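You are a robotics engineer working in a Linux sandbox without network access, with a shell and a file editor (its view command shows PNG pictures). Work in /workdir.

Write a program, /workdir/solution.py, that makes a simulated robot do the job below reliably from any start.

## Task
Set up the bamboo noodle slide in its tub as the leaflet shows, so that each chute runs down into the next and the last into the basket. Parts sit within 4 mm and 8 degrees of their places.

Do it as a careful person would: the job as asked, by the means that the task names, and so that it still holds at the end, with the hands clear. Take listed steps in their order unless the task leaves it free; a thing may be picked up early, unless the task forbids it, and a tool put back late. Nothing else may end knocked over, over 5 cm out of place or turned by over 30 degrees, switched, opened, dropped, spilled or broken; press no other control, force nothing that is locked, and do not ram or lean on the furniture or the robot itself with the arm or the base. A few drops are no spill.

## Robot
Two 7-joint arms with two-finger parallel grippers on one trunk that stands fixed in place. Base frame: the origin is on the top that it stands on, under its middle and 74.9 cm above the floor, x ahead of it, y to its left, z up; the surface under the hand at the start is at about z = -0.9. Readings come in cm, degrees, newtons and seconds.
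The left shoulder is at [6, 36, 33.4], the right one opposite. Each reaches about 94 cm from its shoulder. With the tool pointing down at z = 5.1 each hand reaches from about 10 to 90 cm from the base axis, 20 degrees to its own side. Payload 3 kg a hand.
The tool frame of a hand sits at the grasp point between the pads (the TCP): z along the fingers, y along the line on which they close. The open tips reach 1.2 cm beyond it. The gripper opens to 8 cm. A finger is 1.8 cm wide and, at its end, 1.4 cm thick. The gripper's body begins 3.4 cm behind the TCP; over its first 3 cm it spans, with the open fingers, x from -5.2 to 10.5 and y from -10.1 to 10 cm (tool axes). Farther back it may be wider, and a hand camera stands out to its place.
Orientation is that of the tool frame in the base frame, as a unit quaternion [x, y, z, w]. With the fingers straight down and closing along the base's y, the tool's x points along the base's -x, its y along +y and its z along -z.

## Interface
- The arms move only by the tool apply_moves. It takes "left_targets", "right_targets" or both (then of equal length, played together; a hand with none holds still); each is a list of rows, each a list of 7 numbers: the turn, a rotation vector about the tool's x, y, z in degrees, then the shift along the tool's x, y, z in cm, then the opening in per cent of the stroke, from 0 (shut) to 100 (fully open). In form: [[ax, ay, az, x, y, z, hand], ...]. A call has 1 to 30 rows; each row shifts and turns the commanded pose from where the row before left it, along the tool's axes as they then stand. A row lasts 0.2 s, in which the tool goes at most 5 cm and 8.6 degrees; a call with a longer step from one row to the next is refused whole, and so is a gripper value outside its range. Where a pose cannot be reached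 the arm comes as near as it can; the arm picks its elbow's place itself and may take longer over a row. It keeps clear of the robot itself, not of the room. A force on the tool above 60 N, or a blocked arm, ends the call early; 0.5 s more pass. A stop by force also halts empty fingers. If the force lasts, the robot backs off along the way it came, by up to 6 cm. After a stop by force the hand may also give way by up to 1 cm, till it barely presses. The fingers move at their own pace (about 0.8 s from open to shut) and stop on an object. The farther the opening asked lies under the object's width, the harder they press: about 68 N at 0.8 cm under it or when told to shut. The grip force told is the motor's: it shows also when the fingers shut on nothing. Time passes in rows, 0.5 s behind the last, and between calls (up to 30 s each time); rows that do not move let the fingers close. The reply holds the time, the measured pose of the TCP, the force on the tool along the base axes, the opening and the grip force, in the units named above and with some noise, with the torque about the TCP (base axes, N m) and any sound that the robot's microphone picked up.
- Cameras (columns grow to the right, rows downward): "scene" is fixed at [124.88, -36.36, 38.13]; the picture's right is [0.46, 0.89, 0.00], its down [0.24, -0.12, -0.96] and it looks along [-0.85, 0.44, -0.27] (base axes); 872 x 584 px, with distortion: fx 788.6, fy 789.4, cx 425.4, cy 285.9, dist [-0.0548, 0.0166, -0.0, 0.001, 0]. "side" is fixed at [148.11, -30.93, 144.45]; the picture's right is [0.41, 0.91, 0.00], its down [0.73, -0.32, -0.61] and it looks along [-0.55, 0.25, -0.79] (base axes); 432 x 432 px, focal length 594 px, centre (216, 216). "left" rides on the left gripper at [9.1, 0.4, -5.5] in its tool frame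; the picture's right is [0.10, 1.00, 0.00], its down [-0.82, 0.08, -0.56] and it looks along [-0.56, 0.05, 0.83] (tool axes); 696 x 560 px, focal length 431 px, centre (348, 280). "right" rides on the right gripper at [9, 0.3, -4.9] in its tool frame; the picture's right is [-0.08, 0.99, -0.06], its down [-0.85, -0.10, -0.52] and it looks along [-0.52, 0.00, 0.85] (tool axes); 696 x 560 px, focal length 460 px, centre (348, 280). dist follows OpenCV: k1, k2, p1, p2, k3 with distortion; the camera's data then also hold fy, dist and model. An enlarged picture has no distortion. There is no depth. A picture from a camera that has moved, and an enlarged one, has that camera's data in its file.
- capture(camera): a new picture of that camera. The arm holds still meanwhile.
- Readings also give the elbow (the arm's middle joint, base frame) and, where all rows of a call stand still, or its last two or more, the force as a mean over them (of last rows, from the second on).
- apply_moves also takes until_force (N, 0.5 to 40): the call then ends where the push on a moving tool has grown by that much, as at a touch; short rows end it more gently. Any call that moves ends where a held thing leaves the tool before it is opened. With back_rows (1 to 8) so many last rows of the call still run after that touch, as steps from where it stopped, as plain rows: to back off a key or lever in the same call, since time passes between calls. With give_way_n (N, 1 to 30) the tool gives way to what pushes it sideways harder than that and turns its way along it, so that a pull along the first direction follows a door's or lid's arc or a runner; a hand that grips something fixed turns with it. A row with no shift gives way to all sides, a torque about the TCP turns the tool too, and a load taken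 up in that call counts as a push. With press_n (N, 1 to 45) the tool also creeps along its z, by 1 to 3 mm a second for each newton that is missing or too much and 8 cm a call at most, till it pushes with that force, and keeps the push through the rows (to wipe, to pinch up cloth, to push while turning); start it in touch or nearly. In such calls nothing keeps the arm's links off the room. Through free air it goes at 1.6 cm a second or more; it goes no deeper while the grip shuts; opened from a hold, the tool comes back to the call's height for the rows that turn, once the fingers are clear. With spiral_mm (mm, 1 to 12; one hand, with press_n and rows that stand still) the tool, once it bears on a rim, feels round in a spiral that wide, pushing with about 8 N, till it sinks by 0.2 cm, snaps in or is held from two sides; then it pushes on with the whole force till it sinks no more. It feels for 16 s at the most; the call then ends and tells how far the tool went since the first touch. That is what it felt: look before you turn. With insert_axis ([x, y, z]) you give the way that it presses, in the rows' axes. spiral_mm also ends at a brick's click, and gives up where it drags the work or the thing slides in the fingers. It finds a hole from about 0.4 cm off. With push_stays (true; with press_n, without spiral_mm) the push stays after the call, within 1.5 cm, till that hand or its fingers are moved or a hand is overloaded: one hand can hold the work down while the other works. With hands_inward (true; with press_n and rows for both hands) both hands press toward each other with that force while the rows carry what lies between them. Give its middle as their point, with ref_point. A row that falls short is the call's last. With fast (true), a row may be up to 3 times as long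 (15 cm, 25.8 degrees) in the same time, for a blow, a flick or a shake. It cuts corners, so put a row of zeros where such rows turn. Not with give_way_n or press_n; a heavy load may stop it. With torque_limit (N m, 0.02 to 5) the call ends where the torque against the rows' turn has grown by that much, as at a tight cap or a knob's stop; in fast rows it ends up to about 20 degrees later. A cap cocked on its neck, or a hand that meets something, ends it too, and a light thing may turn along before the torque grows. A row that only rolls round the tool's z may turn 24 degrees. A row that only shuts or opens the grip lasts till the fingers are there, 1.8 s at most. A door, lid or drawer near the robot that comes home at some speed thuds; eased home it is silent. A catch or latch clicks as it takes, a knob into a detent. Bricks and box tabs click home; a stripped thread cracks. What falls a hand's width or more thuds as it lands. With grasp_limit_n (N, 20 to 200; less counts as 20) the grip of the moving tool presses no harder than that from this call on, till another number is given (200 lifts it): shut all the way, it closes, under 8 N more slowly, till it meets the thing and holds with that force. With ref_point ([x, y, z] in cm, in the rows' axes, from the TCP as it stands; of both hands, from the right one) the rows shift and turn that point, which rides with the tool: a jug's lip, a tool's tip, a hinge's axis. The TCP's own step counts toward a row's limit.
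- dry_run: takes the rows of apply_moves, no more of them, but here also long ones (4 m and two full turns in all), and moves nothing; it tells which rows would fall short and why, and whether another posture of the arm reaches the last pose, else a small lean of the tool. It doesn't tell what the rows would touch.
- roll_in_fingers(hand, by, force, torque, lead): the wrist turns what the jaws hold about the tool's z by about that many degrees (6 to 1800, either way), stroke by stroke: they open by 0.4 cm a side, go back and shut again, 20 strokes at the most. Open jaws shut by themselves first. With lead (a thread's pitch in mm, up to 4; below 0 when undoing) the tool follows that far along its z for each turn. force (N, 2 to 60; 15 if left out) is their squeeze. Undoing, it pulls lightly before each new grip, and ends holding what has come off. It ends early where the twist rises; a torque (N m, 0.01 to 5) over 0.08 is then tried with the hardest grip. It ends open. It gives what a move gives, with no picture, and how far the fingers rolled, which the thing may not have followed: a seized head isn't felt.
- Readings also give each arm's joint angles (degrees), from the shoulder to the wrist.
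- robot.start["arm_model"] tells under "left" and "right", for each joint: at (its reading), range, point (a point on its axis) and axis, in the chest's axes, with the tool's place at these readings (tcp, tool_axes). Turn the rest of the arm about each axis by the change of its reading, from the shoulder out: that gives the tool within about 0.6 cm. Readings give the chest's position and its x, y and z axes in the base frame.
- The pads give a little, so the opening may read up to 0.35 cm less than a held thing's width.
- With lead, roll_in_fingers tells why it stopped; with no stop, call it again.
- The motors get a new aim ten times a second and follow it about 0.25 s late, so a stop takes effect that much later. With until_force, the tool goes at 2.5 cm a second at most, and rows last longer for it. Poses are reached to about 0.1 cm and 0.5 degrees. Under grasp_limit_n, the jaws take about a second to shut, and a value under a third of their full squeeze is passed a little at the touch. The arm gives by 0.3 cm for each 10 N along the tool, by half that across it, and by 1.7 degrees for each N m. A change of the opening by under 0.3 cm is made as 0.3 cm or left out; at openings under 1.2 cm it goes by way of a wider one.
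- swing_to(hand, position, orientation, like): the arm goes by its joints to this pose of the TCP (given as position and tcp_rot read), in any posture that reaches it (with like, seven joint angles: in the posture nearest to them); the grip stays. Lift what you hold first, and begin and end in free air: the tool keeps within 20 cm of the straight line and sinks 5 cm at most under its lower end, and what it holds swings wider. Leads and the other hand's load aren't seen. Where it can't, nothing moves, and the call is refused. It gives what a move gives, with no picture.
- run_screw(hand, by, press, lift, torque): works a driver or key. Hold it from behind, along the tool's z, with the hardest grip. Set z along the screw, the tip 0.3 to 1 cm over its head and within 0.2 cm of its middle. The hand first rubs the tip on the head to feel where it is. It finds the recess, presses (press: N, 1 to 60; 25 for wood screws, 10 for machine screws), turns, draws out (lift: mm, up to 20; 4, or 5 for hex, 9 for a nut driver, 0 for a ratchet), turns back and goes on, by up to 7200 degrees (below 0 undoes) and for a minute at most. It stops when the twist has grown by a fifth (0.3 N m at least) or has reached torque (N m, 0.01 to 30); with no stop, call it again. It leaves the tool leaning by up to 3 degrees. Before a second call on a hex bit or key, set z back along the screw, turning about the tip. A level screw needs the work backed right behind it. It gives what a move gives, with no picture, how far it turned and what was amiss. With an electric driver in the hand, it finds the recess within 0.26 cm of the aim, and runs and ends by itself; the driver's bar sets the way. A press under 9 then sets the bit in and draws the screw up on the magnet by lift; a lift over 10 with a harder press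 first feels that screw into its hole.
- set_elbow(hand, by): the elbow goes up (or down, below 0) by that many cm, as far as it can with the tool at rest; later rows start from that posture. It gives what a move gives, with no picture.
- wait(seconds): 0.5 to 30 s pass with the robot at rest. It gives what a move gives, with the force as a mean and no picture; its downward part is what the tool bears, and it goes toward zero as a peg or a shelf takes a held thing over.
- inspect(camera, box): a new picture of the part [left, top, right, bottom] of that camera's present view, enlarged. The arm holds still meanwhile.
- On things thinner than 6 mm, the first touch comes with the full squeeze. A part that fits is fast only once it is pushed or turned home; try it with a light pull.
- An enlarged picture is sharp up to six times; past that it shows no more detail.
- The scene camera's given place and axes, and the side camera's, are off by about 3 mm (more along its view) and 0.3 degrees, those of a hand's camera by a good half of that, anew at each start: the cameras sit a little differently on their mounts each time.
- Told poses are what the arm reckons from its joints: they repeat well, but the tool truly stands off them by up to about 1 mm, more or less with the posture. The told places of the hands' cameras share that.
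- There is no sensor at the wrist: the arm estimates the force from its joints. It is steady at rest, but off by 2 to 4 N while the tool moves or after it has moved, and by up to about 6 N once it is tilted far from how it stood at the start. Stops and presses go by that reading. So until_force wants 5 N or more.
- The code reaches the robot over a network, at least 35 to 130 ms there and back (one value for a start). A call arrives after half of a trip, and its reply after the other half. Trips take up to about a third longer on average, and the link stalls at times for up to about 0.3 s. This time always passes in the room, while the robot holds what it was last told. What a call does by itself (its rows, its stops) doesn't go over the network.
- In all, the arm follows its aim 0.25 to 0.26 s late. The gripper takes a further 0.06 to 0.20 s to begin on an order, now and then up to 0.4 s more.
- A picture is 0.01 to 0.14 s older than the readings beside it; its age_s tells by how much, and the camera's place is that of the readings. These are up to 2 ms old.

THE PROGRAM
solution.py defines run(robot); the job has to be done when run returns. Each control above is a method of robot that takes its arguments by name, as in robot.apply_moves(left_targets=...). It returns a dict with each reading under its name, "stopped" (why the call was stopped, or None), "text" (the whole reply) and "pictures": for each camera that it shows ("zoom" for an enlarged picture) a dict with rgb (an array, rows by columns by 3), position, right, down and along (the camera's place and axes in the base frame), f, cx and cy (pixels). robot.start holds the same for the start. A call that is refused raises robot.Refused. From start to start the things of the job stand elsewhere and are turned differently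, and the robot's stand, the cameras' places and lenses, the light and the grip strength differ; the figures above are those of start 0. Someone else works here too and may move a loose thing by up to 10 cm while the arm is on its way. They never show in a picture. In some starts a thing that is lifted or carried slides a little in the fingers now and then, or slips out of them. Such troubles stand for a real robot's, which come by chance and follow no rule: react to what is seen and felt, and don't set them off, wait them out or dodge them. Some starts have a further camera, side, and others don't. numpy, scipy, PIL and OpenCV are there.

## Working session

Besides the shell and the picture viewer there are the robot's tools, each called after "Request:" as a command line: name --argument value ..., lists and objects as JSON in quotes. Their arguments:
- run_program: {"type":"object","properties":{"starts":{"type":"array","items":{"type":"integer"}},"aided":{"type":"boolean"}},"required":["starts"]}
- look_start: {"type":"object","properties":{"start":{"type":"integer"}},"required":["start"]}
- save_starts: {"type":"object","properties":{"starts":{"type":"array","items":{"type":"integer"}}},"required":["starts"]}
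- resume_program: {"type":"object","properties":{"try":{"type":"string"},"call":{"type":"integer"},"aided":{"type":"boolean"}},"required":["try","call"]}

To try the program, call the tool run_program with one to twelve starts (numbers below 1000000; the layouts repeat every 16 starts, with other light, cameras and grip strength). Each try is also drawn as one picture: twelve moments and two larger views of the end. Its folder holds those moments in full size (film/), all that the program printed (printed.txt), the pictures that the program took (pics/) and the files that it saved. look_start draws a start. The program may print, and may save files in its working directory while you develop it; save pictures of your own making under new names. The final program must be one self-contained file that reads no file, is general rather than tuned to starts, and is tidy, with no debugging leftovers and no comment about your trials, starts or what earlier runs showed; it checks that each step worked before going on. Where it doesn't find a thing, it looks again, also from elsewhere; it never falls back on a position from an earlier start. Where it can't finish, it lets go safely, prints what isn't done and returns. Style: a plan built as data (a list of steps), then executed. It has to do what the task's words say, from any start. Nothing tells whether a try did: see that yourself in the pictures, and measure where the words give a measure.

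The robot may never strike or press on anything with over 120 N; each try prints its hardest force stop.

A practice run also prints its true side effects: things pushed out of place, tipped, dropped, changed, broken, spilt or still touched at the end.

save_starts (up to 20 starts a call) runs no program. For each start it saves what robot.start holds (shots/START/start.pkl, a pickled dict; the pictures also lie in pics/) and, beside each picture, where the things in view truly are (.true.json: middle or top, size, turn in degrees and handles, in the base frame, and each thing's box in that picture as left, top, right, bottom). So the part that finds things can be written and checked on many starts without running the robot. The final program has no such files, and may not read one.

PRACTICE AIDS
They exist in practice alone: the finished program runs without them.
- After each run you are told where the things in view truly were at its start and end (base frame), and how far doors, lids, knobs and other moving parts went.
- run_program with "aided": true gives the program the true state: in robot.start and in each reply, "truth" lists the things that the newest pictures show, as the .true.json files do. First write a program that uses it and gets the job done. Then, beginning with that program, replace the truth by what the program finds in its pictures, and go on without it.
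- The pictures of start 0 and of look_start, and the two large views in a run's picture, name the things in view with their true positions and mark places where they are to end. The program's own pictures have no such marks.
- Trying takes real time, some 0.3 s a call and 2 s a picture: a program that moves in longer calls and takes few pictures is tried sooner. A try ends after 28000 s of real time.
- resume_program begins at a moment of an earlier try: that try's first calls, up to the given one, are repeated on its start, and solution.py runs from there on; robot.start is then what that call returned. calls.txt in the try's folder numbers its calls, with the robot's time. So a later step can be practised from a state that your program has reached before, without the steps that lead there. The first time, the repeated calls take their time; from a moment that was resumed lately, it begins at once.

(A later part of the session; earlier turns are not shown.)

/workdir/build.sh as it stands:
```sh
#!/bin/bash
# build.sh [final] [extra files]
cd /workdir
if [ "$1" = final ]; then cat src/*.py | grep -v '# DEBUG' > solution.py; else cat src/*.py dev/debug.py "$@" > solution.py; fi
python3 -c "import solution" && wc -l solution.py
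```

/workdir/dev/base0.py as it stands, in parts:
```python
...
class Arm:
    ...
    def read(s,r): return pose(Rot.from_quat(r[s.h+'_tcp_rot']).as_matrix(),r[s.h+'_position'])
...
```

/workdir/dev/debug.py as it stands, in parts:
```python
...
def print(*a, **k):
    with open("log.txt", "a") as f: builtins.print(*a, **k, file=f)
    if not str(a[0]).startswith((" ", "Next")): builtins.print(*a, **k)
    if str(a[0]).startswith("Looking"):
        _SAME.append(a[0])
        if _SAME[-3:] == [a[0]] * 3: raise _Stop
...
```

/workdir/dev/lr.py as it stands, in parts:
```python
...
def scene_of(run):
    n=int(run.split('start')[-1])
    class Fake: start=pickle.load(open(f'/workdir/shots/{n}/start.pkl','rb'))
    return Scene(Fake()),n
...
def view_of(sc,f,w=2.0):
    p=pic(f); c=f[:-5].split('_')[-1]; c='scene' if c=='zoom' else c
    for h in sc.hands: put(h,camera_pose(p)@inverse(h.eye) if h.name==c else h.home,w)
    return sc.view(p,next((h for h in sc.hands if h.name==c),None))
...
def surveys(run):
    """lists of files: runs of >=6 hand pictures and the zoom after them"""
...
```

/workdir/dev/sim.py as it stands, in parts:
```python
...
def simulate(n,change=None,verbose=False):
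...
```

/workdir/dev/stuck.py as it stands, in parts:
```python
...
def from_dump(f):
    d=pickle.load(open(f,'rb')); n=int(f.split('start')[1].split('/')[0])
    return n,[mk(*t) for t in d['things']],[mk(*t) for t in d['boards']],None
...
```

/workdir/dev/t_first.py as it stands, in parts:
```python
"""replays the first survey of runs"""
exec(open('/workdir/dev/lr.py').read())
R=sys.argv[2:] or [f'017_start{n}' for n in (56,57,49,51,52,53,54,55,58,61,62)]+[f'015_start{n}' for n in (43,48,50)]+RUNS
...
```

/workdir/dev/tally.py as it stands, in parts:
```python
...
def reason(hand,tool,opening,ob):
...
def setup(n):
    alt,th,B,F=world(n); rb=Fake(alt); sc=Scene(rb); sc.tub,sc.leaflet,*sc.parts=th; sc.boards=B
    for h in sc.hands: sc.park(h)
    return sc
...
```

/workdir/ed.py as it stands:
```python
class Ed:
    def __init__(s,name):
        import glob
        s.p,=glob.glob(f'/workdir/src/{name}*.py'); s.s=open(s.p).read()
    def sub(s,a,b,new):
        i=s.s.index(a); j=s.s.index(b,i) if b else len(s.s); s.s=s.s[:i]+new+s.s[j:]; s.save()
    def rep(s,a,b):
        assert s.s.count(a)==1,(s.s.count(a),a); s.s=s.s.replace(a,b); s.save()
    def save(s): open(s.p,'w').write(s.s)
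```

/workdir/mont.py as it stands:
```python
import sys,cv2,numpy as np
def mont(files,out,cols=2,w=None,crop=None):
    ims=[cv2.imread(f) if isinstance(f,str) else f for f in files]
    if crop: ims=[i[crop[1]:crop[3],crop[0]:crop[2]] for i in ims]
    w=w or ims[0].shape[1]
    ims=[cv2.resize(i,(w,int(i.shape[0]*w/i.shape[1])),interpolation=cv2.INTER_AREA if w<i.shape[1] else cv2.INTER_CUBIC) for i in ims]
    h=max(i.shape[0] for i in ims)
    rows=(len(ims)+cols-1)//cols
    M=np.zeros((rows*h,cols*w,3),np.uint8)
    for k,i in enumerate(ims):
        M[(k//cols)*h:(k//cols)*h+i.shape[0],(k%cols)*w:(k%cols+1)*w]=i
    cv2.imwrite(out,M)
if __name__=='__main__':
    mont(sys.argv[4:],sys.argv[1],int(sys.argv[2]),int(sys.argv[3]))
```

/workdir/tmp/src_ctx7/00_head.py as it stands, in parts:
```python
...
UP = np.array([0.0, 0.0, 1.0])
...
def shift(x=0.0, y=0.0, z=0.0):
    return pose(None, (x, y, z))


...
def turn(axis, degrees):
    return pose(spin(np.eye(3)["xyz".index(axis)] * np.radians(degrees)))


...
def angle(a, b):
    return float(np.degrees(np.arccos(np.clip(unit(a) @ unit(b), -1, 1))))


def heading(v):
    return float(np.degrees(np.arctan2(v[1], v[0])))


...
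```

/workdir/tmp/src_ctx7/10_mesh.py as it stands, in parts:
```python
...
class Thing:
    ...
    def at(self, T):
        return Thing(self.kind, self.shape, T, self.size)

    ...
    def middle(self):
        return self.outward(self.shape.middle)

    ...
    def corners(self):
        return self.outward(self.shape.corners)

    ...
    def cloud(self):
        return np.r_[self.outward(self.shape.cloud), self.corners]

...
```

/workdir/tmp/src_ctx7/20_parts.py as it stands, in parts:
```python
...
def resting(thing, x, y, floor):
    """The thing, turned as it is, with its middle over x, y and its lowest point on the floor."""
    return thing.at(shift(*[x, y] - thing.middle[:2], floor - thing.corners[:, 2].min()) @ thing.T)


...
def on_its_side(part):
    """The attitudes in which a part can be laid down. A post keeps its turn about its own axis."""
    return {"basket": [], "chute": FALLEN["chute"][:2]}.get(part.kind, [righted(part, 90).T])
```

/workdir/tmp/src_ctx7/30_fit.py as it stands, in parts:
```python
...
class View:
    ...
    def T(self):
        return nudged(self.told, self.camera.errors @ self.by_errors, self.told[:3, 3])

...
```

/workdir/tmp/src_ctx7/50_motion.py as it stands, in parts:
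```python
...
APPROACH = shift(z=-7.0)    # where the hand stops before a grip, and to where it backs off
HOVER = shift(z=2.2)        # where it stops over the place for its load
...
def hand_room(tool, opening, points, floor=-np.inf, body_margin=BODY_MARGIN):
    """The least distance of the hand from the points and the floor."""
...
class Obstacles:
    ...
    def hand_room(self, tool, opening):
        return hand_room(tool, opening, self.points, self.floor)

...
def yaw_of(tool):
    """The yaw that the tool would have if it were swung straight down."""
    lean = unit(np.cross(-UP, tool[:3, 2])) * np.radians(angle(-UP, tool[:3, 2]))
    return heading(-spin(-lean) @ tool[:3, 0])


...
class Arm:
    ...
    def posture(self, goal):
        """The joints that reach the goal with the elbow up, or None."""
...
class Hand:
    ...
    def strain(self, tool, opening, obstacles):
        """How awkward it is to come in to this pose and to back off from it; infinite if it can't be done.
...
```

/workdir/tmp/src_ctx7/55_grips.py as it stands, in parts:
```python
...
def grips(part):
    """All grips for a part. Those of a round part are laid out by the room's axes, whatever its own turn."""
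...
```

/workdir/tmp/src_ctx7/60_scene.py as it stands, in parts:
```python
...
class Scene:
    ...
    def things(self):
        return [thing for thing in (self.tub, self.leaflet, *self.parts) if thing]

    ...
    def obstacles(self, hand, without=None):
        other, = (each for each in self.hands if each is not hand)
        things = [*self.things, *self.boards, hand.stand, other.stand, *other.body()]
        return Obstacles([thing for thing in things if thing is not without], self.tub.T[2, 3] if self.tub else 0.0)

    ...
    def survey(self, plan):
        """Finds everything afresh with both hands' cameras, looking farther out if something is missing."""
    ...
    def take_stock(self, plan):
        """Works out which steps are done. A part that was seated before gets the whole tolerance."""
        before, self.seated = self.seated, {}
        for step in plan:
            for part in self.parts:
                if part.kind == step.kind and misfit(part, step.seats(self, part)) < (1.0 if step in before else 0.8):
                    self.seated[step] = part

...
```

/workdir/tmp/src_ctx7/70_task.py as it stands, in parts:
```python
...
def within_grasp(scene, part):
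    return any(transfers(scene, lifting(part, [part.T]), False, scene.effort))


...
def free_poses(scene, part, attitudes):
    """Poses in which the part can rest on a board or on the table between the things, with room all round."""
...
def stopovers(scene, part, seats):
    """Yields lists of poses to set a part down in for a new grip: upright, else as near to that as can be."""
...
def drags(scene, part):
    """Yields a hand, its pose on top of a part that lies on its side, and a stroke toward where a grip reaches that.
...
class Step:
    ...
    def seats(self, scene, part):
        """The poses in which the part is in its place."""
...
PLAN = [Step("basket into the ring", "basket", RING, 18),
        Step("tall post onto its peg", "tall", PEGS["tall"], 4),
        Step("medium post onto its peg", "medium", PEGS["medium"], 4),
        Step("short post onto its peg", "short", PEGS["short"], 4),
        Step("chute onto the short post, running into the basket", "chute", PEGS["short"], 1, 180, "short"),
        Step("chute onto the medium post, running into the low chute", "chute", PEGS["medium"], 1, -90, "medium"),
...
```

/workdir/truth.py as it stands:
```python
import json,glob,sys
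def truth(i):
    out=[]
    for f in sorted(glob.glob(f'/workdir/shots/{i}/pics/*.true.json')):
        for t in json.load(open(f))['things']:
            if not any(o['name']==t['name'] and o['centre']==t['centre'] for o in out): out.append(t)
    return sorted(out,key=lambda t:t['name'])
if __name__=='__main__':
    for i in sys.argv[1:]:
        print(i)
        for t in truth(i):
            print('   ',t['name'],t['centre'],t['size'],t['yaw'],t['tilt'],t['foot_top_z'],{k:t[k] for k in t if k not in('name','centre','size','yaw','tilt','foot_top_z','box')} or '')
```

```bash
cd /workdir && export OMP_NUM_THREADS=1 OPENBLAS_NUM_THREADS=1 && cat > dev/t1613.py <<'EOF'
exec(open('/workdir/dev/lr.py').read())
run='028_start1613'
sc,n=scene_of(run); S=surveys(run); print([len(s) for s in S])
for k in (0,len(S)-1):
    views=[view_of(sc,f) for f in S[k]]; close,far=views[:-1],views[-1:]
    sc.park=lambda h:None; todo=[close,[]]; sc.look_around=lambda p:todo.pop(0); sc.far_views=lambda *a:far
    sc.survey(PLAN)
    for p in sc.things+sc.boards: print(k,p.kind,'%.2f'%p.score,p.middle,'yaw %.1f tilt %.1f'%(heading(p.T[:3,0]),p.tilt),p.size, np.ptp(p.shape.corners,axis=0))
raw=lambda t:(t.kind,t.shape.quads if t.kind=='board' else None,t.T,t.size)
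pickle.dump(dict(things=[raw(t) for t in sc.things],boards=[raw(b) for b in sc.boards],seated={PLAN.index(k):sc.things.index(v) for k,v in sc.seated.items()}),open(f'runs/{run}/s999.pkl','wb'))
EOF
python3 dev/t1613.py; cat dev/stuck.py; cat dev/mc13.py; sed -n 295,345p runs/028_start1613/calls.txt | tr '\n' ';'
```

```text
[13, 13, 13, 13, 13, 13]
0 tub 0.87 [42.91 15.54  0.7 ] yaw 107.6 tilt 0.0 1.0106878190135922 [27.   24.    3.17]
0 leaflet 0.66 [19.76  5.09 12.5 ] yaw 15.4 tilt 0.0 1.0000000012853874 [15.16 42.   25.96]
0 chute 0.74 [38.88 47.5   2.91] yaw 92.2 tilt 0.2 1.0106878202286094 [17.22  4.4   5.82]
0 chute 0.73 [52.46 44.57  2.9 ] yaw 78.9 tilt 0.2 1.010687819281379 [17.22  4.4   5.82]
0 basket 0.71 [57.46 -8.46  1.82] yaw -1.6 tilt 0.2 1.0106878190877706 [9.04 9.04 4.05]
0 tall 0.67 [ 37.61 -15.04   8.91] yaw -7.7 tilt 0.1 1.0106878186335668 [ 3.76  3.76 17.91]
0 medium 0.71 [37.58 -8.39  5.99] yaw -29.0 tilt 0.2 1.0106878194554603 [ 3.76  3.76 12.11]
0 short 0.55 [ 59.14 -16.66   3.01] yaw 4.0 tilt 0.4 1.010687818897208 [3.76 3.76 6.31]
0 chute 0.64 [23.32 46.18  1.11] yaw 130.7 tilt 76.0 1.0106878177755472 [17.22  4.4   5.82]
0 board 0.00 [40.59 45.75 -0.1 ] yaw 9.2 tilt 0.0 1.0 [25.27 20.82  1.6 ]
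0 board 0.00 [ 48.26 -11.76  -0.5 ] yaw 13.3 tilt 0.0 1.0 [24.3  21.64  0.8 ]
exec(open('/workdir/dev/tally.py').read().split("if __name__=='__main__':\n  for n")[0])
def mk(k,Q,T,s): return Thing(k,SHAPES[k] if Q is None else Shape([(q,0) for q in Q],.6 if k=='board' else 2),T,s)
def from_dump(f):
    d=pickle.load(open(f,'rb')); n=int(f.split('start')[1].split('/')[0])
    return n,[mk(*t) for t in d['things']],[mk(*t) for t in d['boards']],None
def tally(sc,part):
    for h in sc.hands:
        ob=sc.obstacles(h,part); C=Counter()
        for g in grips(part):
            r=reason(h,part.T@g.T,g.opening,ob)
            if r not in('lean','floor'): C[(float(round(g.width,1)),g.firm),r]+=1
        for w in sorted({k[0] for k in C}): print('  ',h.name,w,{k[1]:v for k,v in C.items() if k[0]==w})
if __name__=='__main__':
    f=sys.argv[1]; world=lambda n: from_dump(f)
    sc=setup(0); sc.take_stock(PLAN)
    print([s.words[:22] for s in sc.seated])
    for p in sc.parts:
        if p not in sc.slide and (p.tilt>8 or sc.in_tub(p) or p.kind in sys.argv): print(p.kind,p.middle,'in tub',sc.tub.inward(p.middle),'tilt %.0f'%p.tilt); tally(sc,p)
    if '-s' in sys.argv: simulate(0,None,'-v' in sys.argv)
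"""layout variations around the awkward part: mc13.py layout first count [radius]"""
exec(open('/workdir/dev/sim.py').read().split("if __name__")[0])
def make(seed,R):
    rng=np.random.default_rng(seed)
    def change(th,B):
        sc=type('S',(),{})(); sc.tub=th[0]; sc.slide=[th[0]]; loose=th[2:]
        odd=max(loose,key=lambda p:p.tilt*10*(p.tilt>20)+(p.kind=='chute')*50-p.middle[0]); loose.remove(odd)
        s=rng.uniform(.94,1.08); z=th[0].T[2,3]
        for t in th[2:]+th[:1]: t.size=s
        for st in PLAN:
            c=[p for p in loose if p.kind==st.kind]
            if not c or not st.seats(sc,c[0]): break
            loose.remove(c[0]); c[0].T=st.seats(sc,c[0])[0]; sc.slide.append(c[0])
        tree=cKDTree(np.concatenate([t.cloud for t in th+B if t is not odd]))
        while True:
            xy=odd.T[:2,3]+rng.uniform(-R,R,2); T=turn('z',rng.uniform(-5,5)*R)@odd.T
            for f in (0,.8):
                q=resting(odd.at(T),*xy,z+f); c=q.cloud[q.cloud[:,2]>z+f+.55]
                if tree.query(c)[0].min()>.1 and q.cloud[np.abs(q.cloud[:,1]-36)<11][:,0].min(initial=99)>16.5: break
            else: continue
            odd.T=q.T; print('seed',seed,'s %.2f'%s,odd.middle.round(0),'yaw %.0f tilt %.0f'%(heading(odd.T[:3,0]),odd.tilt),end=' '); return
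    return change
a=[x for x in sys.argv[1:] if x!='-v']
for seed in range(int(a[1]),int(a[1])+int(a[2])): simulate(int(a[0]),make(seed,float(a[3]) if len(a)>3 else 1.2),'-v' in sys.argv)
295 558.6 s inspect;296 560.3 s dry_run;297 566.9 s apply_moves;298 571.0 s apply_moves;299 572.2 s swing_to;300 587.5 s dry_run;301 595.3 s apply_moves;302 595.4 s capture;303 595.5 s dry_run;304 600.7 s apply_moves;305 600.8 s capture;306 600.9 s dry_run;307 605.7 s apply_moves;308 605.8 s capture;309 605.9 s dry_run;310 608.9 s apply_moves;311 609.0 s capture;312 609.1 s dry_run;313 613.5 s apply_moves;314 613.5 s capture;315 613.7 s dry_run;316 618.9 s apply_moves;317 619.0 s capture;318 619.1 s dry_run;319 625.1 s apply_moves;320 626.3 s swing_to;321 626.4 s dry_run;322 634.0 s apply_moves;323 636.4 s apply_moves;324 636.4 s capture;325 636.6 s dry_run;326 641.7 s apply_moves;327 641.8 s capture;328 641.9 s dry_run;329 646.7 s apply_moves;330 646.8 s capture;331 646.9 s dry_run;332 650.1 s apply_moves;333 650.1 s capture;334 650.3 s dry_run;335 654.7 s apply_moves;336 654.7 s capture;337 654.9 s dry_run;338 660.1 s apply_moves;339 660.1 s capture;340 660.3 s dry_run;341 666.3 s apply_moves;342 667.8 s swing_to;343 667.8 s inspect;344 697.9 s dry_run;345 704.5 s apply_moves;Traceback (most recent call last):
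  File "/workdir/dev/t1613.py", line 7, in <module>
    sc.survey(PLAN)
    ~~~~~~~~~^^^^^^
  File "<string>", line 1349, in survey
Trouble: the tub and the leaflet are not to be seen
```

```bash
cd /workdir && export OMP_NUM_THREADS=1 OPENBLAS_NUM_THREADS=1 && cat > dev/t1613.py <<'EOF'
exec(open('/workdir/dev/lr.py').read())
run=sys.argv[1]
sc,n=scene_of(run); S=surveys(run); print([len(s) for s in S])
def go(k):
    views=[view_of(sc,f) for f in S[k]]; close,far=views[:-1],views[-1:]
    sc.park=lambda h:None; todo=[close,[]]; sc.look_around=lambda p:todo.pop(0); sc.far_views=lambda *a:far
    sc.survey(PLAN)
    for p in sc.things+sc.boards: print(k,p.kind,'%.2f'%p.score,p.middle,'yaw %.1f tilt %.1f'%(heading(p.T[:3,0]),p.tilt))
def dump(name):
    raw=lambda t:(t.kind,t.shape.quads if t.kind=='board' else None,t.T,t.size)
    pickle.dump(dict(things=[raw(t) for t in sc.things],boards=[raw(b) for b in sc.boards],seated={PLAN.index(k):sc.things.index(v) for k,v in sc.seated.items()}),open(f'runs/{run}/{name}.pkl','wb'))
go(0)
for st in PLAN[:6]:
    p=min((p for p in sc.parts if p.kind==st.kind and p not in sc.slide),key=lambda p:p.tilt); p.T=st.seats(sc,p)[0]; sc.seated[st]=p
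dump('s998')
if len(S)>1: go(len(S)-1); dump('s999')
EOF
(python3 dev/t1613.py 027_start109 > tmp/b.txt 2>&1 &) ; python3 dev/t1613.py 028_start1613 | tail -12; cat dev/tally.py; python3 dev/stuck.py runs/028_start1613/s998.pkl -s -v;  cat tmp/b.txt; python3 dev/stuck.py runs/027_start109/s998.pkl -s -v
```

```text
0 board 0.00 [ 48.26 -11.76  -0.5 ] yaw 13.3 tilt 0.0
5 tub 0.87 [42.91 15.53  0.69] yaw 107.7 tilt 0.0
5 leaflet 0.81 [19.71  5.09 12.47] yaw 15.3 tilt 0.0
5 chute 0.73 [38.48 22.07 14.17] yaw 17.7 tilt 0.0
5 chute 0.74 [48.97 19.8   8.31] yaw -72.3 tilt 0.0
5 short 0.55 [49.   19.7   3.49] yaw 107.7 tilt 0.0
5 medium 0.71 [38.59 22.11  6.42] yaw 107.7 tilt 0.0
5 tall 0.67 [36.14 11.77  9.35] yaw 107.7 tilt 0.0
5 basket 0.71 [51.02 10.02  2.35] yaw -1.6 tilt 0.0
5 chute 0.65 [23.31 46.17  1.12] yaw 130.7 tilt 76.0
5 board 0.00 [40.59 45.75 -0.1 ] yaw 9.2 tilt 0.0
5 board 0.00 [ 48.26 -11.76  -0.5 ] yaw 13.3 tilt 0.0
exec(open('/workdir/dev/sim.py').read().split("if __name__=='__main__'")[0])
def reason(hand,tool,opening,ob):
    lean=angle(tool[:3,2],-UP)
    if lean>62: return 'lean'
    if ob.hand_room(tool,opening)<.15:
        if hand_room(tool,opening,np.zeros((0,3)),ob.floor)<.15: return 'floor'
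        B=hand_boxes(opening); L=carry(inverse(tool),ob.points)
        d=np.array([np.linalg.norm(np.maximum(np.maximum(b[0]-L,L-b[1]),0),axis=1).min() for b in B]); d[4:]-=.5
        return '+'.join(sorted({'tip tip root root palm upper side cam cam bracket wrist pod'.split()[k] for k in np.flatnonzero(d<.15)}))
    P=[hand.arm.posture(T) for T in (tool,tool@APPROACH)]
    for q in P:
        if q is None: return 'noik'
        if hand.arm.slack(q)<6: return 'j%d'%(1+np.argmin(np.minimum(q-hand.arm.limits[:,0],hand.arm.limits[:,1]-q)))
    if min(ob.room(*hand.arm.balls(q)) for q in P)<.5: return 'balls'
    s=hand.strain(tool,opening,ob)
    return 'approach' if s==np.inf else 'ok'
def setup(n):
    alt,th,B,F=world(n); rb=Fake(alt); sc=Scene(rb); sc.tub,sc.leaflet,*sc.parts=th; sc.boards=B
    for h in sc.hands: sc.park(h)
    return sc
if __name__=='__main__':
  for n in map(int,sys.argv[1:]):
    sc=setup(n)
    odd=max(sc.parts,key=lambda p:p.tilt*10+(p.kind=='chute')*50-p.middle[0])
    print(n,odd.kind,odd.middle,heading(odd.T[:3,0]),odd.T[:3,2])
    for step in PLAN:
        c=[p for p in sc.parts if p.kind==step.kind and p not in sc.slide and p is not odd]
        if not c: break
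        c[0].T=step.seats(sc,c[0])[0]; sc.take_stock(PLAN)
    goal=step.seats(sc,odd)[0]
    for h in sc.hands:
        ob=sc.obstacles(h,odd); C=Counter()
        for g in grips(odd):
            if hand_room(g.T,g.opening,odd.at(pose()).cloud,body_margin=.1)<=.1: C[round(g.width,1),'self']+=1; continue
            r=reason(h,odd.T@g.T,g.opening,ob)
            if r=='ok': r+='>'+reason(h,goal@g.T,g.opening,ob)
            C[round(g.width,1),r]+=1
        for w in sorted({k[0] for k in C}): print('  ',h.name,w,{k[1]:v for k,v in C.items() if k[0]==w})
['basket into the ring', 'tall post onto its peg', 'medium post onto its p', 'short post onto its pe', 'chute onto the short p', 'chute onto the medium ']
chute [23.32 46.18  1.11] in tub [34.77  9.29  1.98] tilt 76
   left (0.4, False) {'pod+upper+wrist': 2}
   left (2.8, False) {'tip': 10, 'j4': 4, 'cam+tip': 2, 'ok': 4, 'side+tip': 4}
   right (0.4, False) {'pod+upper+wrist': 2}
   right (2.8, False) {'tip': 10, 'noik': 8, 'cam+tip': 2, 'side+tip': 4}
0 FAIL cpu 14 nr 0 tr 1 
Next: chute onto the tall post, running into the middle chute.
Looking again: its part is out of sight or out of reach.
Next: chute onto the tall post, running into the middle chute.
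[13]
0 tub 0.89 [42.92 15.46  0.81] yaw 107.6 tilt 0.0
0 leaflet 0.78 [19.76  5.02 12.64] yaw 15.3 tilt 0.0
0 chute 0.75 [52.47 44.49  2.99] yaw 78.9 tilt 0.1
0 tall 0.74 [ 37.61 -15.1    9.02] yaw -5.7 tilt 0.1
0 medium 0.77 [37.58 -8.45  6.09] yaw -29.5 tilt 0.2
0 chute 0.74 [38.88 47.43  3.  ] yaw 92.3 tilt 0.1
0 basket 0.72 [57.46 -8.52  1.95] yaw -0.7 tilt 0.4
0 short 0.68 [ 59.14 -16.72   3.12] yaw 4.6 tilt 0.2
0 chute 0.60 [23.43 46.48  1.21] yaw 132.2 tilt 75.8
0 board 0.00 [40.59 45.65  0.01] yaw 9.1 tilt 0.0
0 board 0.00 [ 48.29 -11.82  -0.39] yaw 13.2 tilt 0.0
['basket into the ring', 'tall post onto its peg', 'medium post onto its p', 'short post onto its pe', 'chute onto the short p', 'chute onto the medium ']
chute [23.43 46.48  1.21] in tub [35.11  9.08  1.98] tilt 76
   left (0.4, False) {'pod+upper+wrist': 1, 'upper+wrist': 1}
   left (2.8, False) {'tip': 5, 'j4': 6, 'cam+tip': 1, 'cam': 3, 'ok': 5, 'side+tip': 4}
   right (0.4, False) {'pod+upper+wrist': 1, 'upper+wrist': 1}
   right (2.8, False) {'tip': 5, 'noik': 11, 'cam+tip': 1, 'cam': 3, 'side+tip': 4}
0 OK cpu 10 nr 0 tr 0 l~c13 l~c9 l:c4
Next: chute onto the tall post, running into the middle chute.
   reach left chute [23.4 46.5  1.2] cost 13.7 grip 563 [ 0.  -1.2  0. ] lean 24 open 4.2 STOPOVER
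   carry strain 3.4 rows 19 top 9
Next: chute onto the tall post, running into the middle chute.
   reach left chute [46.  52.   1.8] cost 9.9 grip 495 [-8.1  0.   5.4] lean 42 open 2.0 STOPOVER
   carry strain 2.6 rows 31 top 12
Next: chute onto the tall post, running into the middle chute.
   reach left chute [46.  52.   2.8] cost 4.5 grip 248 [ 2.  -0.   3.7] lean 7 open 6.4 
   carry strain 4.0 rows 33 top 31
The slide is set up.
```

```bash
cd /workdir && export OMP_NUM_THREADS=1 OPENBLAS_NUM_THREADS=1 && cat > dev/why13.py <<'EOF'
exec(open('/workdir/dev/stuck.py').read().split("if __name__=='__main__':\n    f=")[0])
f=sys.argv[1]; world=lambda n: from_dump(f)
sc=setup(0); sc.take_stock(PLAN); sc.effort=np.inf
p,=[p for p in sc.parts if p not in sc.slide]; h=sc.hands[0]; ob=sc.obstacles(h,p)
print('size',p.size,'table',sc.tub.T[2,3],'lowest',p.corners[:,2].min(),'within',within_grasp(sc,p))
G=[g for g in grips(p) if reason(h,p.T@g.T,g.opening,ob)=='ok']
for g in G: print(g.T[:3,3],g.T[:3,2],'lean %.0f'%angle((p.T@g.T)[:3,2],-UP),g.opening,g.cost,h.strain(p.T@g.T,g.opening,ob),ob.hand_room(p.T@g.T,g.opening))
print([len(x) for x in stopovers(sc,p,PLAN[-1].seats(sc,p))])
for name,att in (('side',on_its_side(p)),('same',[p.T])):
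    P=free_poses(sc,p,att); print(name,len(P))
    for g in G: print('  ',Counter(reason(h,T@g.T,g.opening,ob) for T in P), max(hand_room(T@g.T,g.opening,np.zeros((0,3)),p.at(T).corners[:,2].min()) for T in P))
print('drags',len(list(itertools.islice(drags(sc,p),3))))
for g in grips(p):
    if abs(g.width-2.8*p.size)<.01:
        T=p.T@g.T
        if angle(T[:3,2],-UP)<62: print(g.T[:3,3],'lean %.0f'%angle(T[:3,2],-UP),'yaw %.0f'%yaw_of(T),'%.1f'%g.opening,'floor %.2f'%hand_room(T,g.opening,np.zeros((0,3)),ob.floor),'room %.2f'%hand_room(T,g.opening,ob.points),reason(h,T,g.opening,ob))
EOF
python3 dev/why13.py runs/028_start1613/s999.pkl
```

```text
size 1.0106878162175101 table -0.9136852312513543 lowest -0.8276839865635086 within False
[ 0.   -1.24  0.03] [0.   0.98 0.17] lean 24 4.229925885409028 4.9714285714285715 9.097884925444438 0.16925549594620104
[ 0.   -1.24  0.03] [0.   0.98 0.17] lean 24 3.629925885409028 5.775 9.097884925444438 0.16925549594620104
[ 0.   -1.24  0.03] [0.   0.98 0.17] lean 24 4.229925885409028 4.9714285714285715 6.152221425738853 0.3378577081321028
[ 0.   -1.24  0.03] [0.   0.98 0.17] lean 24 3.629925885409028 5.775 6.129255402208541 0.3404997300066469
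[18, 32, 4, 5, 0]
side 59
   Counter({'lean': 30, 'ok': 8, 'cam': 6, 'j7': 3, 'bracket+cam+palm+pod+root+side+tip+upper+wrist': 2, 'cam+palm+pod+root+side+tip+upper+wrist': 2, 'bracket+cam+palm+pod+upper+wrist': 2, 'bracket+cam+palm+pod+tip+upper+wrist': 1, 'cam+palm+upper': 1, 'palm': 1, 'palm+upper': 1, 'palm+root+upper+wrist': 1, 'bracket+cam+palm+pod+root+upper+wrist': 1}) 0.896786687501308
   Counter({'lean': 30, 'ok': 8, 'cam': 6, 'j7': 3, 'bracket+cam+palm+pod+root+side+tip+upper+wrist': 2, 'cam+palm+pod+root+side+tip+upper+wrist': 2, 'bracket+cam+palm+pod+upper+wrist': 2, 'bracket+cam+palm+pod+tip+upper+wrist': 1, 'cam+palm+upper': 1, 'palm': 1, 'palm+upper': 1, 'palm+root+upper+wrist': 1, 'bracket+cam+palm+pod+root+tip+upper+wrist': 1}) 0.896786687501308
   Counter({'lean': 30, 'ok': 14, 'cam+palm+pod+upper': 2, 'cam': 2, 'bracket+palm+pod+root+tip+upper+wrist': 2, 'palm+pod+side+upper+wrist': 2, 'palm+pod+side+tip+upper+wrist': 1, 'cam+palm': 1, 'palm+pod+root+upper+wrist': 1, 'palm+pod+root+side+tip+upper+wrist': 1, 'bracket+palm+pod+root+side+tip+upper+wrist': 1, 'palm+pod+root+side+upper+wrist': 1, 'noik': 1}) 1.0095074675314464
   Counter({'lean': 30, 'ok': 14, 'cam+palm+pod+upper': 2, 'cam': 2, 'palm+pod+root+side+tip+upper+wrist': 2, 'bracket+palm+pod+root+tip+upper+wrist': 2, 'palm+pod+side+upper+wrist': 2, 'palm+pod+side+tip+upper+wrist': 1, 'cam+palm': 1, 'palm+pod+root+upper+wrist': 1, 'bracket+palm+pod+root+side+tip+upper+wrist': 1, 'noik': 1}) 1.0196081736516691
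same 29
   Counter({'ok': 8, 'cam': 6, 'cam+palm+pod+root+side+tip+upper+wrist': 3, 'j7': 3, 'bracket+cam+palm+pod+upper+wrist': 2, 'palm+upper': 1, 'palm+root+upper+wrist': 1, 'bracket+cam+palm+pod+root+side+tip+upper+wrist': 1, 'bracket+cam+palm+pod+root+tip+upper+wrist': 1, 'bracket+cam+palm+pod+tip+upper+wrist': 1, 'cam+palm+upper': 1, 'palm': 1}) 0.8752950223715068
   Counter({'ok': 8, 'cam': 6, 'cam+palm+pod+root+side+tip+upper+wrist': 3, 'j7': 3, 'bracket+cam+palm+pod+tip+upper+wrist': 2, 'palm+upper': 1, 'palm+root+upper+wrist': 1, 'bracket+cam+palm+pod+root+side+tip+upper+wrist': 1, 'bracket+cam+palm+pod+root+tip+upper+wrist': 1, 'cam+palm+upper': 1, 'palm': 1, 'bracket+cam+palm+pod+upper+wrist': 1}) 0.8752950223715068
   Counter({'ok': 14, 'cam': 2, 'palm+pod+root+side+tip+upper+wrist': 2, 'bracket+palm+pod+root+tip+upper+wrist': 2, 'palm+pod+side+upper+wrist': 2, 'palm+pod+upper': 1, 'palm+pod+root+upper+wrist': 1, 'bracket+palm+pod+root+side+tip+upper+wrist': 1, 'palm+pod+tip+upper+wrist': 1, 'cam+palm+pod+upper': 1, 'cam+palm': 1, 'noik': 1}) 1.0060435380157295
   Counter({'ok': 14, 'cam': 2, 'palm+pod+root+side+tip+upper+wrist': 2, 'bracket+palm+pod+root+tip+upper+wrist': 2, 'palm+pod+upper': 1, 'palm+pod+root+upper+wrist': 1, 'bracket+palm+pod+root+side+tip+upper+wrist': 1, 'palm+pod+tip+upper+wrist': 1, 'cam+palm+pod+upper': 1, 'cam+palm': 1, 'noik': 1, 'palm+pod+side+upper+wrist': 1, 'palm+pod+side+tip+upper+wrist': 1}) 1.01655930254168
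drags 0
[ 0.   -0.75  0.25] lean 14 yaw -139 4.2 floor 0.76 room 0.00 tip
[ 0.   -0.75  0.25] lean 14 yaw -139 3.6 floor 0.77 room 0.04 tip
[ 0.   -1.3   0.25] lean 14 yaw -139 4.2 floor 1.29 room 0.52 j4
[ 0.   -1.3   0.25] lean 14 yaw -139 3.6 floor 1.30 room 0.52 j4
[ 0.   -0.72  0.13] lean 24 yaw -139 4.2 floor 0.47 room -0.28 cam+tip
[ 0.   -0.72  0.13] lean 24 yaw -139 3.6 floor 0.47 room -0.28 cam+tip
[ 0.   -1.24  0.03] lean 24 yaw -139 4.2 floor 0.96 room 0.17 ok
[ 0.   -1.24  0.03] lean 24 yaw -139 3.6 floor 0.96 room 0.17 ok
[ 0.   -0.62  0.03] lean 34 yaw -139 4.2 floor -1.64 room -0.50 floor
[ 0.   -0.62  0.03] lean 34 yaw -139 3.6 floor -1.64 room -0.50 floor
[ 0.   -1.08 -0.14] lean 34 yaw -139 4.2 floor -1.24 room -0.50 floor
[ 0.   -1.08 -0.14] lean 34 yaw -139 3.6 floor -1.24 room -0.50 floor
[ 0.   -0.49 -0.03] lean 44 yaw -138 4.2 floor -3.94 room -0.50 floor
[ 0.   -0.49 -0.03] lean 44 yaw -138 3.6 floor -3.94 room -0.50 floor
[ 0.   -0.84 -0.23] lean 44 yaw -138 4.2 floor -3.64 room -0.50 floor
[ 0.   -0.84 -0.23] lean 44 yaw -138 3.6 floor -3.64 room -0.50 floor
[ 0.   -0.34 -0.03] lean 54 yaw -138 3.6 floor -6.14 room -0.50 floor
[ 0.   -0.58 -0.24] lean 54 yaw -138 4.2 floor -5.95 room -0.50 floor
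[ 0.   -0.58 -0.24] lean 54 yaw -138 3.6 floor -5.95 room -0.50 floor
[ 0.   -0.75  0.25] lean 14 yaw 41 4.2 floor 0.76 room 0.00 tip
[ 0.   -0.75  0.25] lean 14 yaw 41 3.6 floor 0.77 room 0.04 tip
[ 0.   -1.3   0.25] lean 14 yaw 41 4.2 floor 1.29 room 0.52 j4
[ 0.   -1.3   0.25] lean 14 yaw 41 3.6 floor 1.30 room 0.52 j4
[ 0.   -0.72  0.13] lean 24 yaw 41 4.2 floor 0.60 room 0.00 tip
[ 0.   -0.72  0.13] lean 24 yaw 41 3.6 floor 0.62 room 0.04 tip
[ 0.   -1.24  0.03] lean 24 yaw 41 4.2 floor 1.09 room 0.34 ok
[ 0.   -1.24  0.03] lean 24 yaw 41 3.6 floor 1.10 room 0.34 ok
[ 0.   -0.62  0.03] lean 34 yaw 41 4.2 floor 0.44 room 0.00 tip
[ 0.   -0.62  0.03] lean 34 yaw 41 3.6 floor 0.45 room 0.02 tip
[ 0.   -1.08 -0.14] lean 34 yaw 41 4.2 floor 0.84 room 0.08 tip
[ 0.   -1.08 -0.14] lean 34 yaw 41 3.6 floor 0.85 room 0.09 tip
[ 0.   -0.49 -0.03] lean 44 yaw 42 4.2 floor 0.29 room -0.20 side+tip
[ 0.   -0.49 -0.03] lean 44 yaw 42 3.6 floor 0.30 room -0.20 side+tip
[ 0.   -0.84 -0.23] lean 44 yaw 42 4.2 floor 0.59 room 0.00 side+tip
[ 0.   -0.84 -0.23] lean 44 yaw 42 3.6 floor 0.60 room 0.04 side+tip
[ 0.   -0.34 -0.03] lean 54 yaw 42 3.6 floor -0.74 room -0.50 floor
[ 0.   -0.58 -0.24] lean 54 yaw 42 4.2 floor -0.55 room -0.50 floor
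[ 0.   -0.58 -0.24] lean 54 yaw 42 3.6 floor -0.55 room -0.50 floor
```

```bash
cd /workdir && export OMP_NUM_THREADS=1 OPENBLAS_NUM_THREADS=1 && cat >> dev/why13.py <<'EOF'
print(h.arm.limits[3])
for g in grips(p):
    T=p.T@g.T
    if angle(T[:3,2],-UP)<62 and ob.hand_room(T,g.opening)>0.05: print('lean %.0f'%angle(T[:3,2],-UP),[h.arm.posture(X)[3].round(1) for X in (T,T@APPROACH,HOVER@T,HOVER@T@APPROACH,shift(z=3)@T,shift(z=8)@T)])
EOF
python3 dev/why13.py runs/028_start1613/s999.pkl | tail -13; grep -h "chute 0.* tilt 7" runs/*_start{13,29,45,61,77,93}/log.txt | grep "\[2[234]" | cut -c1-90 | sort -u | head -20; grep -h "reach left chute \[2[234]" runs/*_start{13,29,45,61,77,93}/log.txt; cat dev/mc.py
```

```text
[ 0.   -0.58 -0.24] lean 54 yaw 42 4.2 floor -0.55 room -0.50 floor
[ 0.   -0.58 -0.24] lean 54 yaw 42 3.6 floor -0.55 room -0.50 floor
[ 42. 174.]
lean 14 [np.float64(173.3), np.float64(174.0), np.float64(174.9), np.float64(174.2), np.float64(175.3), np.float64(177.1)]
lean 14 [np.float64(173.3), np.float64(174.0), np.float64(174.9), np.float64(174.2), np.float64(175.3), np.float64(177.1)]
lean 24 [np.float64(166.9), np.float64(164.7), np.float64(168.5), np.float64(165.0), np.float64(168.8), np.float64(170.0)]
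lean 24 [np.float64(166.9), np.float64(164.7), np.float64(168.5), np.float64(165.0), np.float64(168.8), np.float64(170.0)]
lean 14 [np.float64(173.3), np.float64(174.0), np.float64(174.9), np.float64(174.2), np.float64(175.3), np.float64(177.2)]
lean 14 [np.float64(173.3), np.float64(174.0), np.float64(174.9), np.float64(174.2), np.float64(175.3), np.float64(177.2)]
lean 24 [np.float64(166.9), np.float64(164.7), np.float64(168.5), np.float64(165.0), np.float64(168.8), np.float64(170.0)]
lean 24 [np.float64(166.9), np.float64(164.7), np.float64(168.5), np.float64(165.0), np.float64(168.8), np.float64(170.0)]
lean 34 [np.float64(159.9), np.float64(155.5), np.float64(161.3), np.float64(155.9), np.float64(161.6), np.float64(162.9)]
lean 34 [np.float64(159.9), np.float64(155.5), np.float64(161.3), np.float64(155.9), np.float64(161.6), np.float64(162.9)]
         chute 0.64 [23.25 46.56  1.09] yaw 131.9 tilt 76.1
         chute 0.64 [23.27 46.57  1.09] yaw 131.9 tilt 76.4
         chute 0.65 [23.25 46.56  1.11] yaw 131.9 tilt 76.4
         chute 0.65 [23.26 46.56  1.11] yaw 131.9 tilt 76.4
         chute 0.65 [23.29 46.53  1.14] yaw 131.9 tilt 76.4
         chute 0.65 [23.53 46.35  1.14] yaw 130.0 tilt 75.9
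         chute 0.66 [23.24 46.55  1.11] yaw 131.9 tilt 76.3
         chute 0.66 [23.24 46.56  1.12] yaw 131.9 tilt 76.4
         chute 0.66 [23.26 46.54  1.11] yaw 132.0 tilt 76.2
         chute 0.67 [23.26 46.54  1.11] yaw 131.9 tilt 76.2
         chute 0.67 [23.53 46.37  1.11] yaw 130.0 tilt 75.9
         chute 0.68 [23.25 46.55  1.09] yaw 131.9 tilt 76.3
         chute 0.74 [23.49 46.49  1.17] yaw 132.4 tilt 76.1
         chute 0.75 [23.47 46.51  1.13] yaw 132.4 tilt 76.1
         chute 0.76 [23.47 46.51  1.13] yaw 132.4 tilt 76.0
      [28 close t=666 cpu=158] chute 0.81 [23.53 46.36  1.08] yaw 130.0 tilt 75.9 | tub 0.
   reach left chute [24.  47.8  1.5] cost 12.3 grip 495 [ 0.  -1.3  0.3] lean 20 open 4.2 STOPOVER
   reach left chute [24.  47.8  1.5] cost 12.2 grip 556 [ 0.  -1.3  0.3] lean 21 open 4.2 STOPOVER
   reach left chute [23.5 46.3  1.1] cost 12.9 grip 564 [ 0.  -1.2  0. ] lean 24 open 4.2 STOPOVER
"""random fallen parts: mc.py first count [kind]"""
exec(open('/workdir/dev/sim.py').read().split("if __name__")[0])
def make(seed,kind):
    rng=np.random.default_rng(seed)
    def change(th,B):
        sc=type('S',(),{})(); sc.tub=th[0]; sc.slide=[th[0]]; loose=th[2:]
        k=rng.choice([i for i,s in enumerate(PLAN) if s.kind==kind or kind=='post' and s.kind in SHOULDER])
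        for st in PLAN[:k+1]:
            c=[p for p in loose if p.kind==st.kind]; c=[p for p in c if p.tilt<8] or c; p=c[rng.integers(len(c))]; loose.remove(p)
            if st is not PLAN[k]: p.T=st.seats(sc,p)[0]; sc.slide.append(p)
        z=th[0].T[2,3]; others=np.concatenate([t.cloud for t in th+B if t is not p]); tree=cKDTree(others); home=p.middle
        while True:
            xy=home[:2]+(th[0].middle-home)[:2]*rng.choice([0,0,rng.random()])+rng.normal(0,5,2)
            A=FALLEN[p.kind][rng.choice([0,1,2],p=[.42,.42,.16])] if p.kind=='chute' else FALLEN[p.kind][0 if p.kind!='basket' else 3]
            T=turn('z',rng.random()*360)@A
            for f in (0,.8,1.2*p.size):
                q=resting(p.at(T),*xy,z+f); c=q.cloud[q.cloud[:,2]>z+f+.55]
                if tree.query(c)[0].min()>.45 and possible(q,th[0],th[1]) and q.cloud[:,0].min()>17: break
            else: continue
            if kind=='post':
                q.T=q.T@turn('z',rng.random()*360)
                if '-roll' in sys.argv:
                    sg=rng.choice([-1,1]); free=lambda T:(lambda c:tree.query(c[c[:,2]>z+f+.55])[0].min()>.28)(q.at(T).cloud)
                    for it in range(150):
                        d=np.cross(UP,q.T[:3,2])*sg; ends=q.outward(SPINES[q.kind][0])
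                        C=[shift(*d*.15)@q.T]+[nudged(q.T,np.r_[UP*w,0,0,0],e) for e in np.linspace(*ends,5) for w in(.012,-.012)]
                        C=[T for T in C if (q.at(T).middle-q.middle)@d>.005]; T=next((T for T in C if free(T)),None)
                        if T is None: break
                        q.T=T
                    else: continue
                    if f==.8 and tree.query(q.middle-UP*1.8)[0]>.6 or not possible(q,th[0],th[1]): continue
                    q.T=shift(*d*.15)@q.T
            p.T=q.T; print('seed',seed,'step',k,p.middle.round(0),'tilt %.0f'%p.tilt,end=' '); return
    return int(rng.integers(16)),change
kind=next((a for a in sys.argv if a in('post','basket')),'chute')
for seed in range(int(sys.argv[1]),int(sys.argv[1])+int(sys.argv[2])): simulate(*make(seed,kind),'-v' in sys.argv)grep: runs/*_start13/log.txt: No such file or directory
grep: runs/*_start29/log.txt: No such file or directory
grep: runs/*_start13/log.txt: No such file or directory
grep: runs/*_start29/log.txt: No such file or directory
```

```bash
cd /workdir && export OMP_NUM_THREADS=1 OPENBLAS_NUM_THREADS=1 && grep -h -A14 "reach left chute \[2[234]" runs/*_start{45,61,77,93}/log.txt | grep -E "reach|gripped|in hand" ; cat > dev/mcd.py <<'EOF'
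"""variations of the loose part in a dump: mcd.py dump first count radius"""
exec(open('/workdir/dev/stuck.py').read().split("if __name__=='__main__':\n    f=")[0])
f=sys.argv[1]; world=lambda n: from_dump(f); R=float(sys.argv[4])
def make(seed):
    rng=np.random.default_rng(seed)
    def change(th,B):
        odd=max(th[2:],key=lambda p:np.linalg.norm((p.middle-th[0].middle)[:2])); z=th[0].T[2,3]
        for b in B: b.T=shift(*rng.normal(0,.15,2))@b.T
        tree=cKDTree(np.concatenate([t.cloud for t in B]))
        while True:
            d=rng.uniform(-R,R,2); a=rng.uniform(-4,4)*R
            q=resting(odd.at(turn('z',a)@odd.T),*odd.middle[:2]+d,z+rng.normal(.03,.06))
            if tree.query(q.cloud)[0].min()>.1 and q.cloud[np.abs(q.cloud[:,1]-36)<11][:,0].min(initial=99)>16.5: break
        odd.T=q.T; print('seed',seed,d.round(1),'%.0f'%a,end=' ')
    return change
for seed in range(int(sys.argv[2]),int(sys.argv[2])+int(sys.argv[3])): simulate(0,make(seed),'-v' in sys.argv)
EOF
D=runs/028_start1613/s999.pkl; (timeout 560 python3 dev/mcd.py $D 0 16 0.8 > tmp/a.txt 2>&1 & timeout 560 python3 dev/mcd.py $D 16 16 0.8 > tmp/b.txt 2>&1; wait; cat tmp/a.txt tmp/b.txt | grep seed)
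```

```text
   reach left chute [24.  47.8  1.5] cost 12.3 grip 495 [ 0.  -1.3  0.3] lean 20 open 4.2 STOPOVER
   reach left chute [24.  47.8  1.5] cost 12.2 grip 556 [ 0.  -1.3  0.3] lean 21 open 4.2 STOPOVER
   gripped 2.77 2.83 score 0.87 miss [-0.06 -0.09  0.03]
   reach left chute [23.5 46.3  1.1] cost 12.9 grip 564 [ 0.  -1.2  0. ] lean 24 open 4.2 STOPOVER
   gripped 2.77 2.83 miss [-0.06  0.04  0.07]
seed 0 [0.5 0.7] 1 0 OK cpu 12 nr 0 tr 0 l~c13 l~c9 l:c4
seed 1 [-0.3 -0.1] 2 0 OK cpu 14 nr 0 tr 0 l~c14 r~c10 r:c3
seed 2 [0.2 0.4] -2 0 OK cpu 11 nr 0 tr 0 l~c12 l~c9 l:c4
seed 3 [-0.6 -0.1] -0 0 OK cpu 13 nr 0 tr 0 l~c11 l~c10 l:c6
seed 4 [ 0.2 -0.2] 2 0 FAIL cpu 14 nr 0 tr 1 
seed 5 [-0.7 -0.2] -1 0 OK cpu 14 nr 0 tr 0 l~c12 l~c10 l:c5
seed 6 [ 0.3 -0.3] 1 0 OK cpu 21 nr 0 tr 0 l~c13 r~c10 r:c3
seed 7 [-0.3  0.6] -3 0 OK cpu 12 nr 0 tr 0 l~c12 l~c10 l:c5
seed 8 [ 0.6 -0.2] -0 0 OK cpu 13 nr 0 tr 0 l~c13 l~c10 l:c5
seed 9 [0.3 0.7] 2 0 OK cpu 12 nr 0 tr 0 l~c13 l~c10 l:c5
seed 10 [ 0.  -0.6] 1 0 FAIL cpu 14 nr 0 tr 1 
seed 11 [-0.6  0.7] -3 0 OK cpu 15 nr 0 tr 0 l~c12 r~c10 r:c3
seed 12 [-0.2 -0.4] 1 0 FAIL cpu 15 nr 0 tr 1 
seed 13 [-0.7  0.7] 1 0 OK cpu 17 nr 0 tr 0 l~c11 l~c10 l:c6
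seed 14 [0.2 0.1] 2 0 OK cpu 13 nr 0 tr 0 l~c13 l~c9 l:c4
seed 15 [ 0.4 -0.2] -0 0 OK cpu 15 nr 0 tr 0 l~c13 l~c10 l:c5
seed 16 [-0.7  0.5] -2 0 OK cpu 12 nr 0 tr 0 l~c12 l~c10 l:c5
seed 17 [-0.5 -0.2] -0 0 OK cpu 14 nr 0 tr 0 l~c12 r~c10 r:c3
seed 18 [0.8 0.1] 1 0 OK cpu 14 nr 0 tr 0 l~c13 l~c10 l:c5
seed 19 [-0.3  0.3] 2 0 OK cpu 14 nr 0 tr 0 l~c13 r~c10 r:c3
seed 20 [-0.1 -0.7] -3 0 OK cpu 13 nr 0 tr 0 l~c14 r~c10 r:c3
seed 21 [0.2 0.8] -0 0 OK cpu 21 nr 0 tr 0 l~c15 r~c10 r:c3
seed 22 [-0.1  0.8] 2 0 OK cpu 12 nr 0 tr 0 l~c13 l~c10 l:c5
seed 23 [0.2 0.6] -2 0 OK cpu 11 nr 0 tr 0 l~c13 l~c9 l:c4
seed 24 [0.1 0.1] 2 0 OK cpu 16 nr 0 tr 0 l~c13 r~c10 r:c3
seed 25 [-0.8 -0.5] 3 0 OK cpu 13 nr 0 tr 0 l~c11 l~c9 l:c4
seed 26 [ 0.1 -0.5] 0 0 OK cpu 13 nr 0 tr 0 l~c12 l~c10 l:c5
seed 27 [0.7 0.5] -3 0 OK cpu 15 nr 0 tr 0 l~c13 r~c10 r:c3
seed 28 [-0.7 -0.3] 2 0 OK cpu 13 nr 0 tr 0 l~c13 l~c10 l:c5
seed 29 [-0.6 -0.8] -1 0 OK cpu 13 nr 0 tr 0 l~c12 l~c10 l:c5
seed 30 [0.5 0.6] -1 0 OK cpu 15 nr 0 tr 0 l~c13 r~c10 r:c3
seed 31 [ 0.3 -0.7] -3 0 FAIL cpu 14 nr 0 tr 1 
```

```bash
cd /workdir && export OMP_NUM_THREADS=1 OPENBLAS_NUM_THREADS=1 && python3 - <<'EOF'
from ed import Ed
Ed('70').rep("    return [(part, T, [HOVER @ T]) for T in poses]","    return [(part, T, [T, HOVER @ T]) for T in poses]")
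Ed('55').rep("itertools.product(range(90, 271, 10), (0.75, 1.3), (1.4, 0.8)):    # by the socket","itertools.product(range(90, 271, 10), (0.75, 1.3, 1.6), (1.4, 0.8)):    # by the socket")
EOF
diff -r src tmp/src_ctx7; D=runs/028_start1613/s999.pkl; python3 dev/stuck.py $D -s -v; (timeout 520 python3 dev/mcd.py $D 0 24 0.8 > tmp/a.txt 2>&1 & timeout 520 python3 dev/mcd.py $D 24 24 0.8 > tmp/b.txt 2>&1; wait; cat tmp/a.txt tmp/b.txt | grep seed | awk '{$1="";print}' | grep -v "OK.*nr 0 tr 0"; cat tmp/a.txt tmp/b.txt | grep -c OK)
```

```text
diff -r src/55_grips.py tmp/src_ctx7/55_grips.py
53c53
<         for roll, back, spare in itertools.product(range(90, 271, 10), (0.75, 1.3, 1.6), (1.4, 0.8)):    # by the socket
---
>         for roll, back, spare in itertools.product(range(90, 271, 10), (0.75, 1.3), (1.4, 0.8)):    # by the socket
diff -r src/70_task.py tmp/src_ctx7/70_task.py
50c50
<     return [(part, T, [T, HOVER @ T]) for T in poses]
---
>     return [(part, T, [HOVER @ T]) for T in poses]
['basket into the ring', 'tall post onto its peg', 'medium post onto its p', 'short post onto its pe', 'chute onto the short p', 'chute onto the medium ']
chute [23.31 46.17  1.12] in tub [34.77  9.28  2.01] tilt 76
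   left (0.4, False) {'pod+upper+wrist': 2}
   left (2.8, False) {'tip': 12, 'j4': 8, 'cam+tip': 2, 'ok': 10, 'side+tip': 4}
   right (0.4, False) {'pod+upper+wrist': 2}
   right (2.8, False) {'tip': 12, 'noik': 18, 'cam+tip': 2, 'side+tip': 4}
0 OK cpu 13 nr 0 tr 0 l~c12 l~c10 l:c5
Next: chute onto the tall post, running into the middle chute.
   reach left chute [23.3 46.2  1.1] cost 12.5 grip 600 [ 0.  -1.5 -0. ] lean 24 open 4.2 STOPOVER
   carry strain 3.3 rows 19 top 9
Next: chute onto the tall post, running into the middle chute.
   reach left chute [46.  52.   1.7] cost 10.4 grip 495 [-8.1  0.   5.4] lean 42 open 2.0 STOPOVER
   carry strain 3.6 rows 33 top 11
Next: chute onto the tall post, running into the middle chute.
   reach left chute [38.  40.   2.7] cost 5.7 grip 256 [ 2.  -0.   3.7] lean 22 open 6.4 
   carry strain 3.4 rows 28 top 27
The slide is set up.
48
```

```bash
cd /workdir && export OMP_NUM_THREADS=1 OPENBLAS_NUM_THREADS=1 && python3 - <<'EOF'
from ed import Ed
Ed('55').rep("(0.75, 1.3, 1.6), (1.4, 0.8)):    # by the socket","(0.75, 1.3, 1.6), (1.4, 0.8)):  # by the socket")
EOF
awk 'length>120 && !/DEBUG/' src/*.py; echo "SPARE_ROUNDS = 33" > dev/rounds.py; ./build.sh dev/rounds.py
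nohup sh -c 'for l in 6 14 0; do python3 dev/mc13.py $l 0 20 1.0; done' > tmp/a.txt 2>&1 &
nohup sh -c 'for l in 13 15 3; do python3 dev/mc13.py $l 0 20 1.0; done' > tmp/b.txt 2>&1 &
```

```text
1836 solution.py
```

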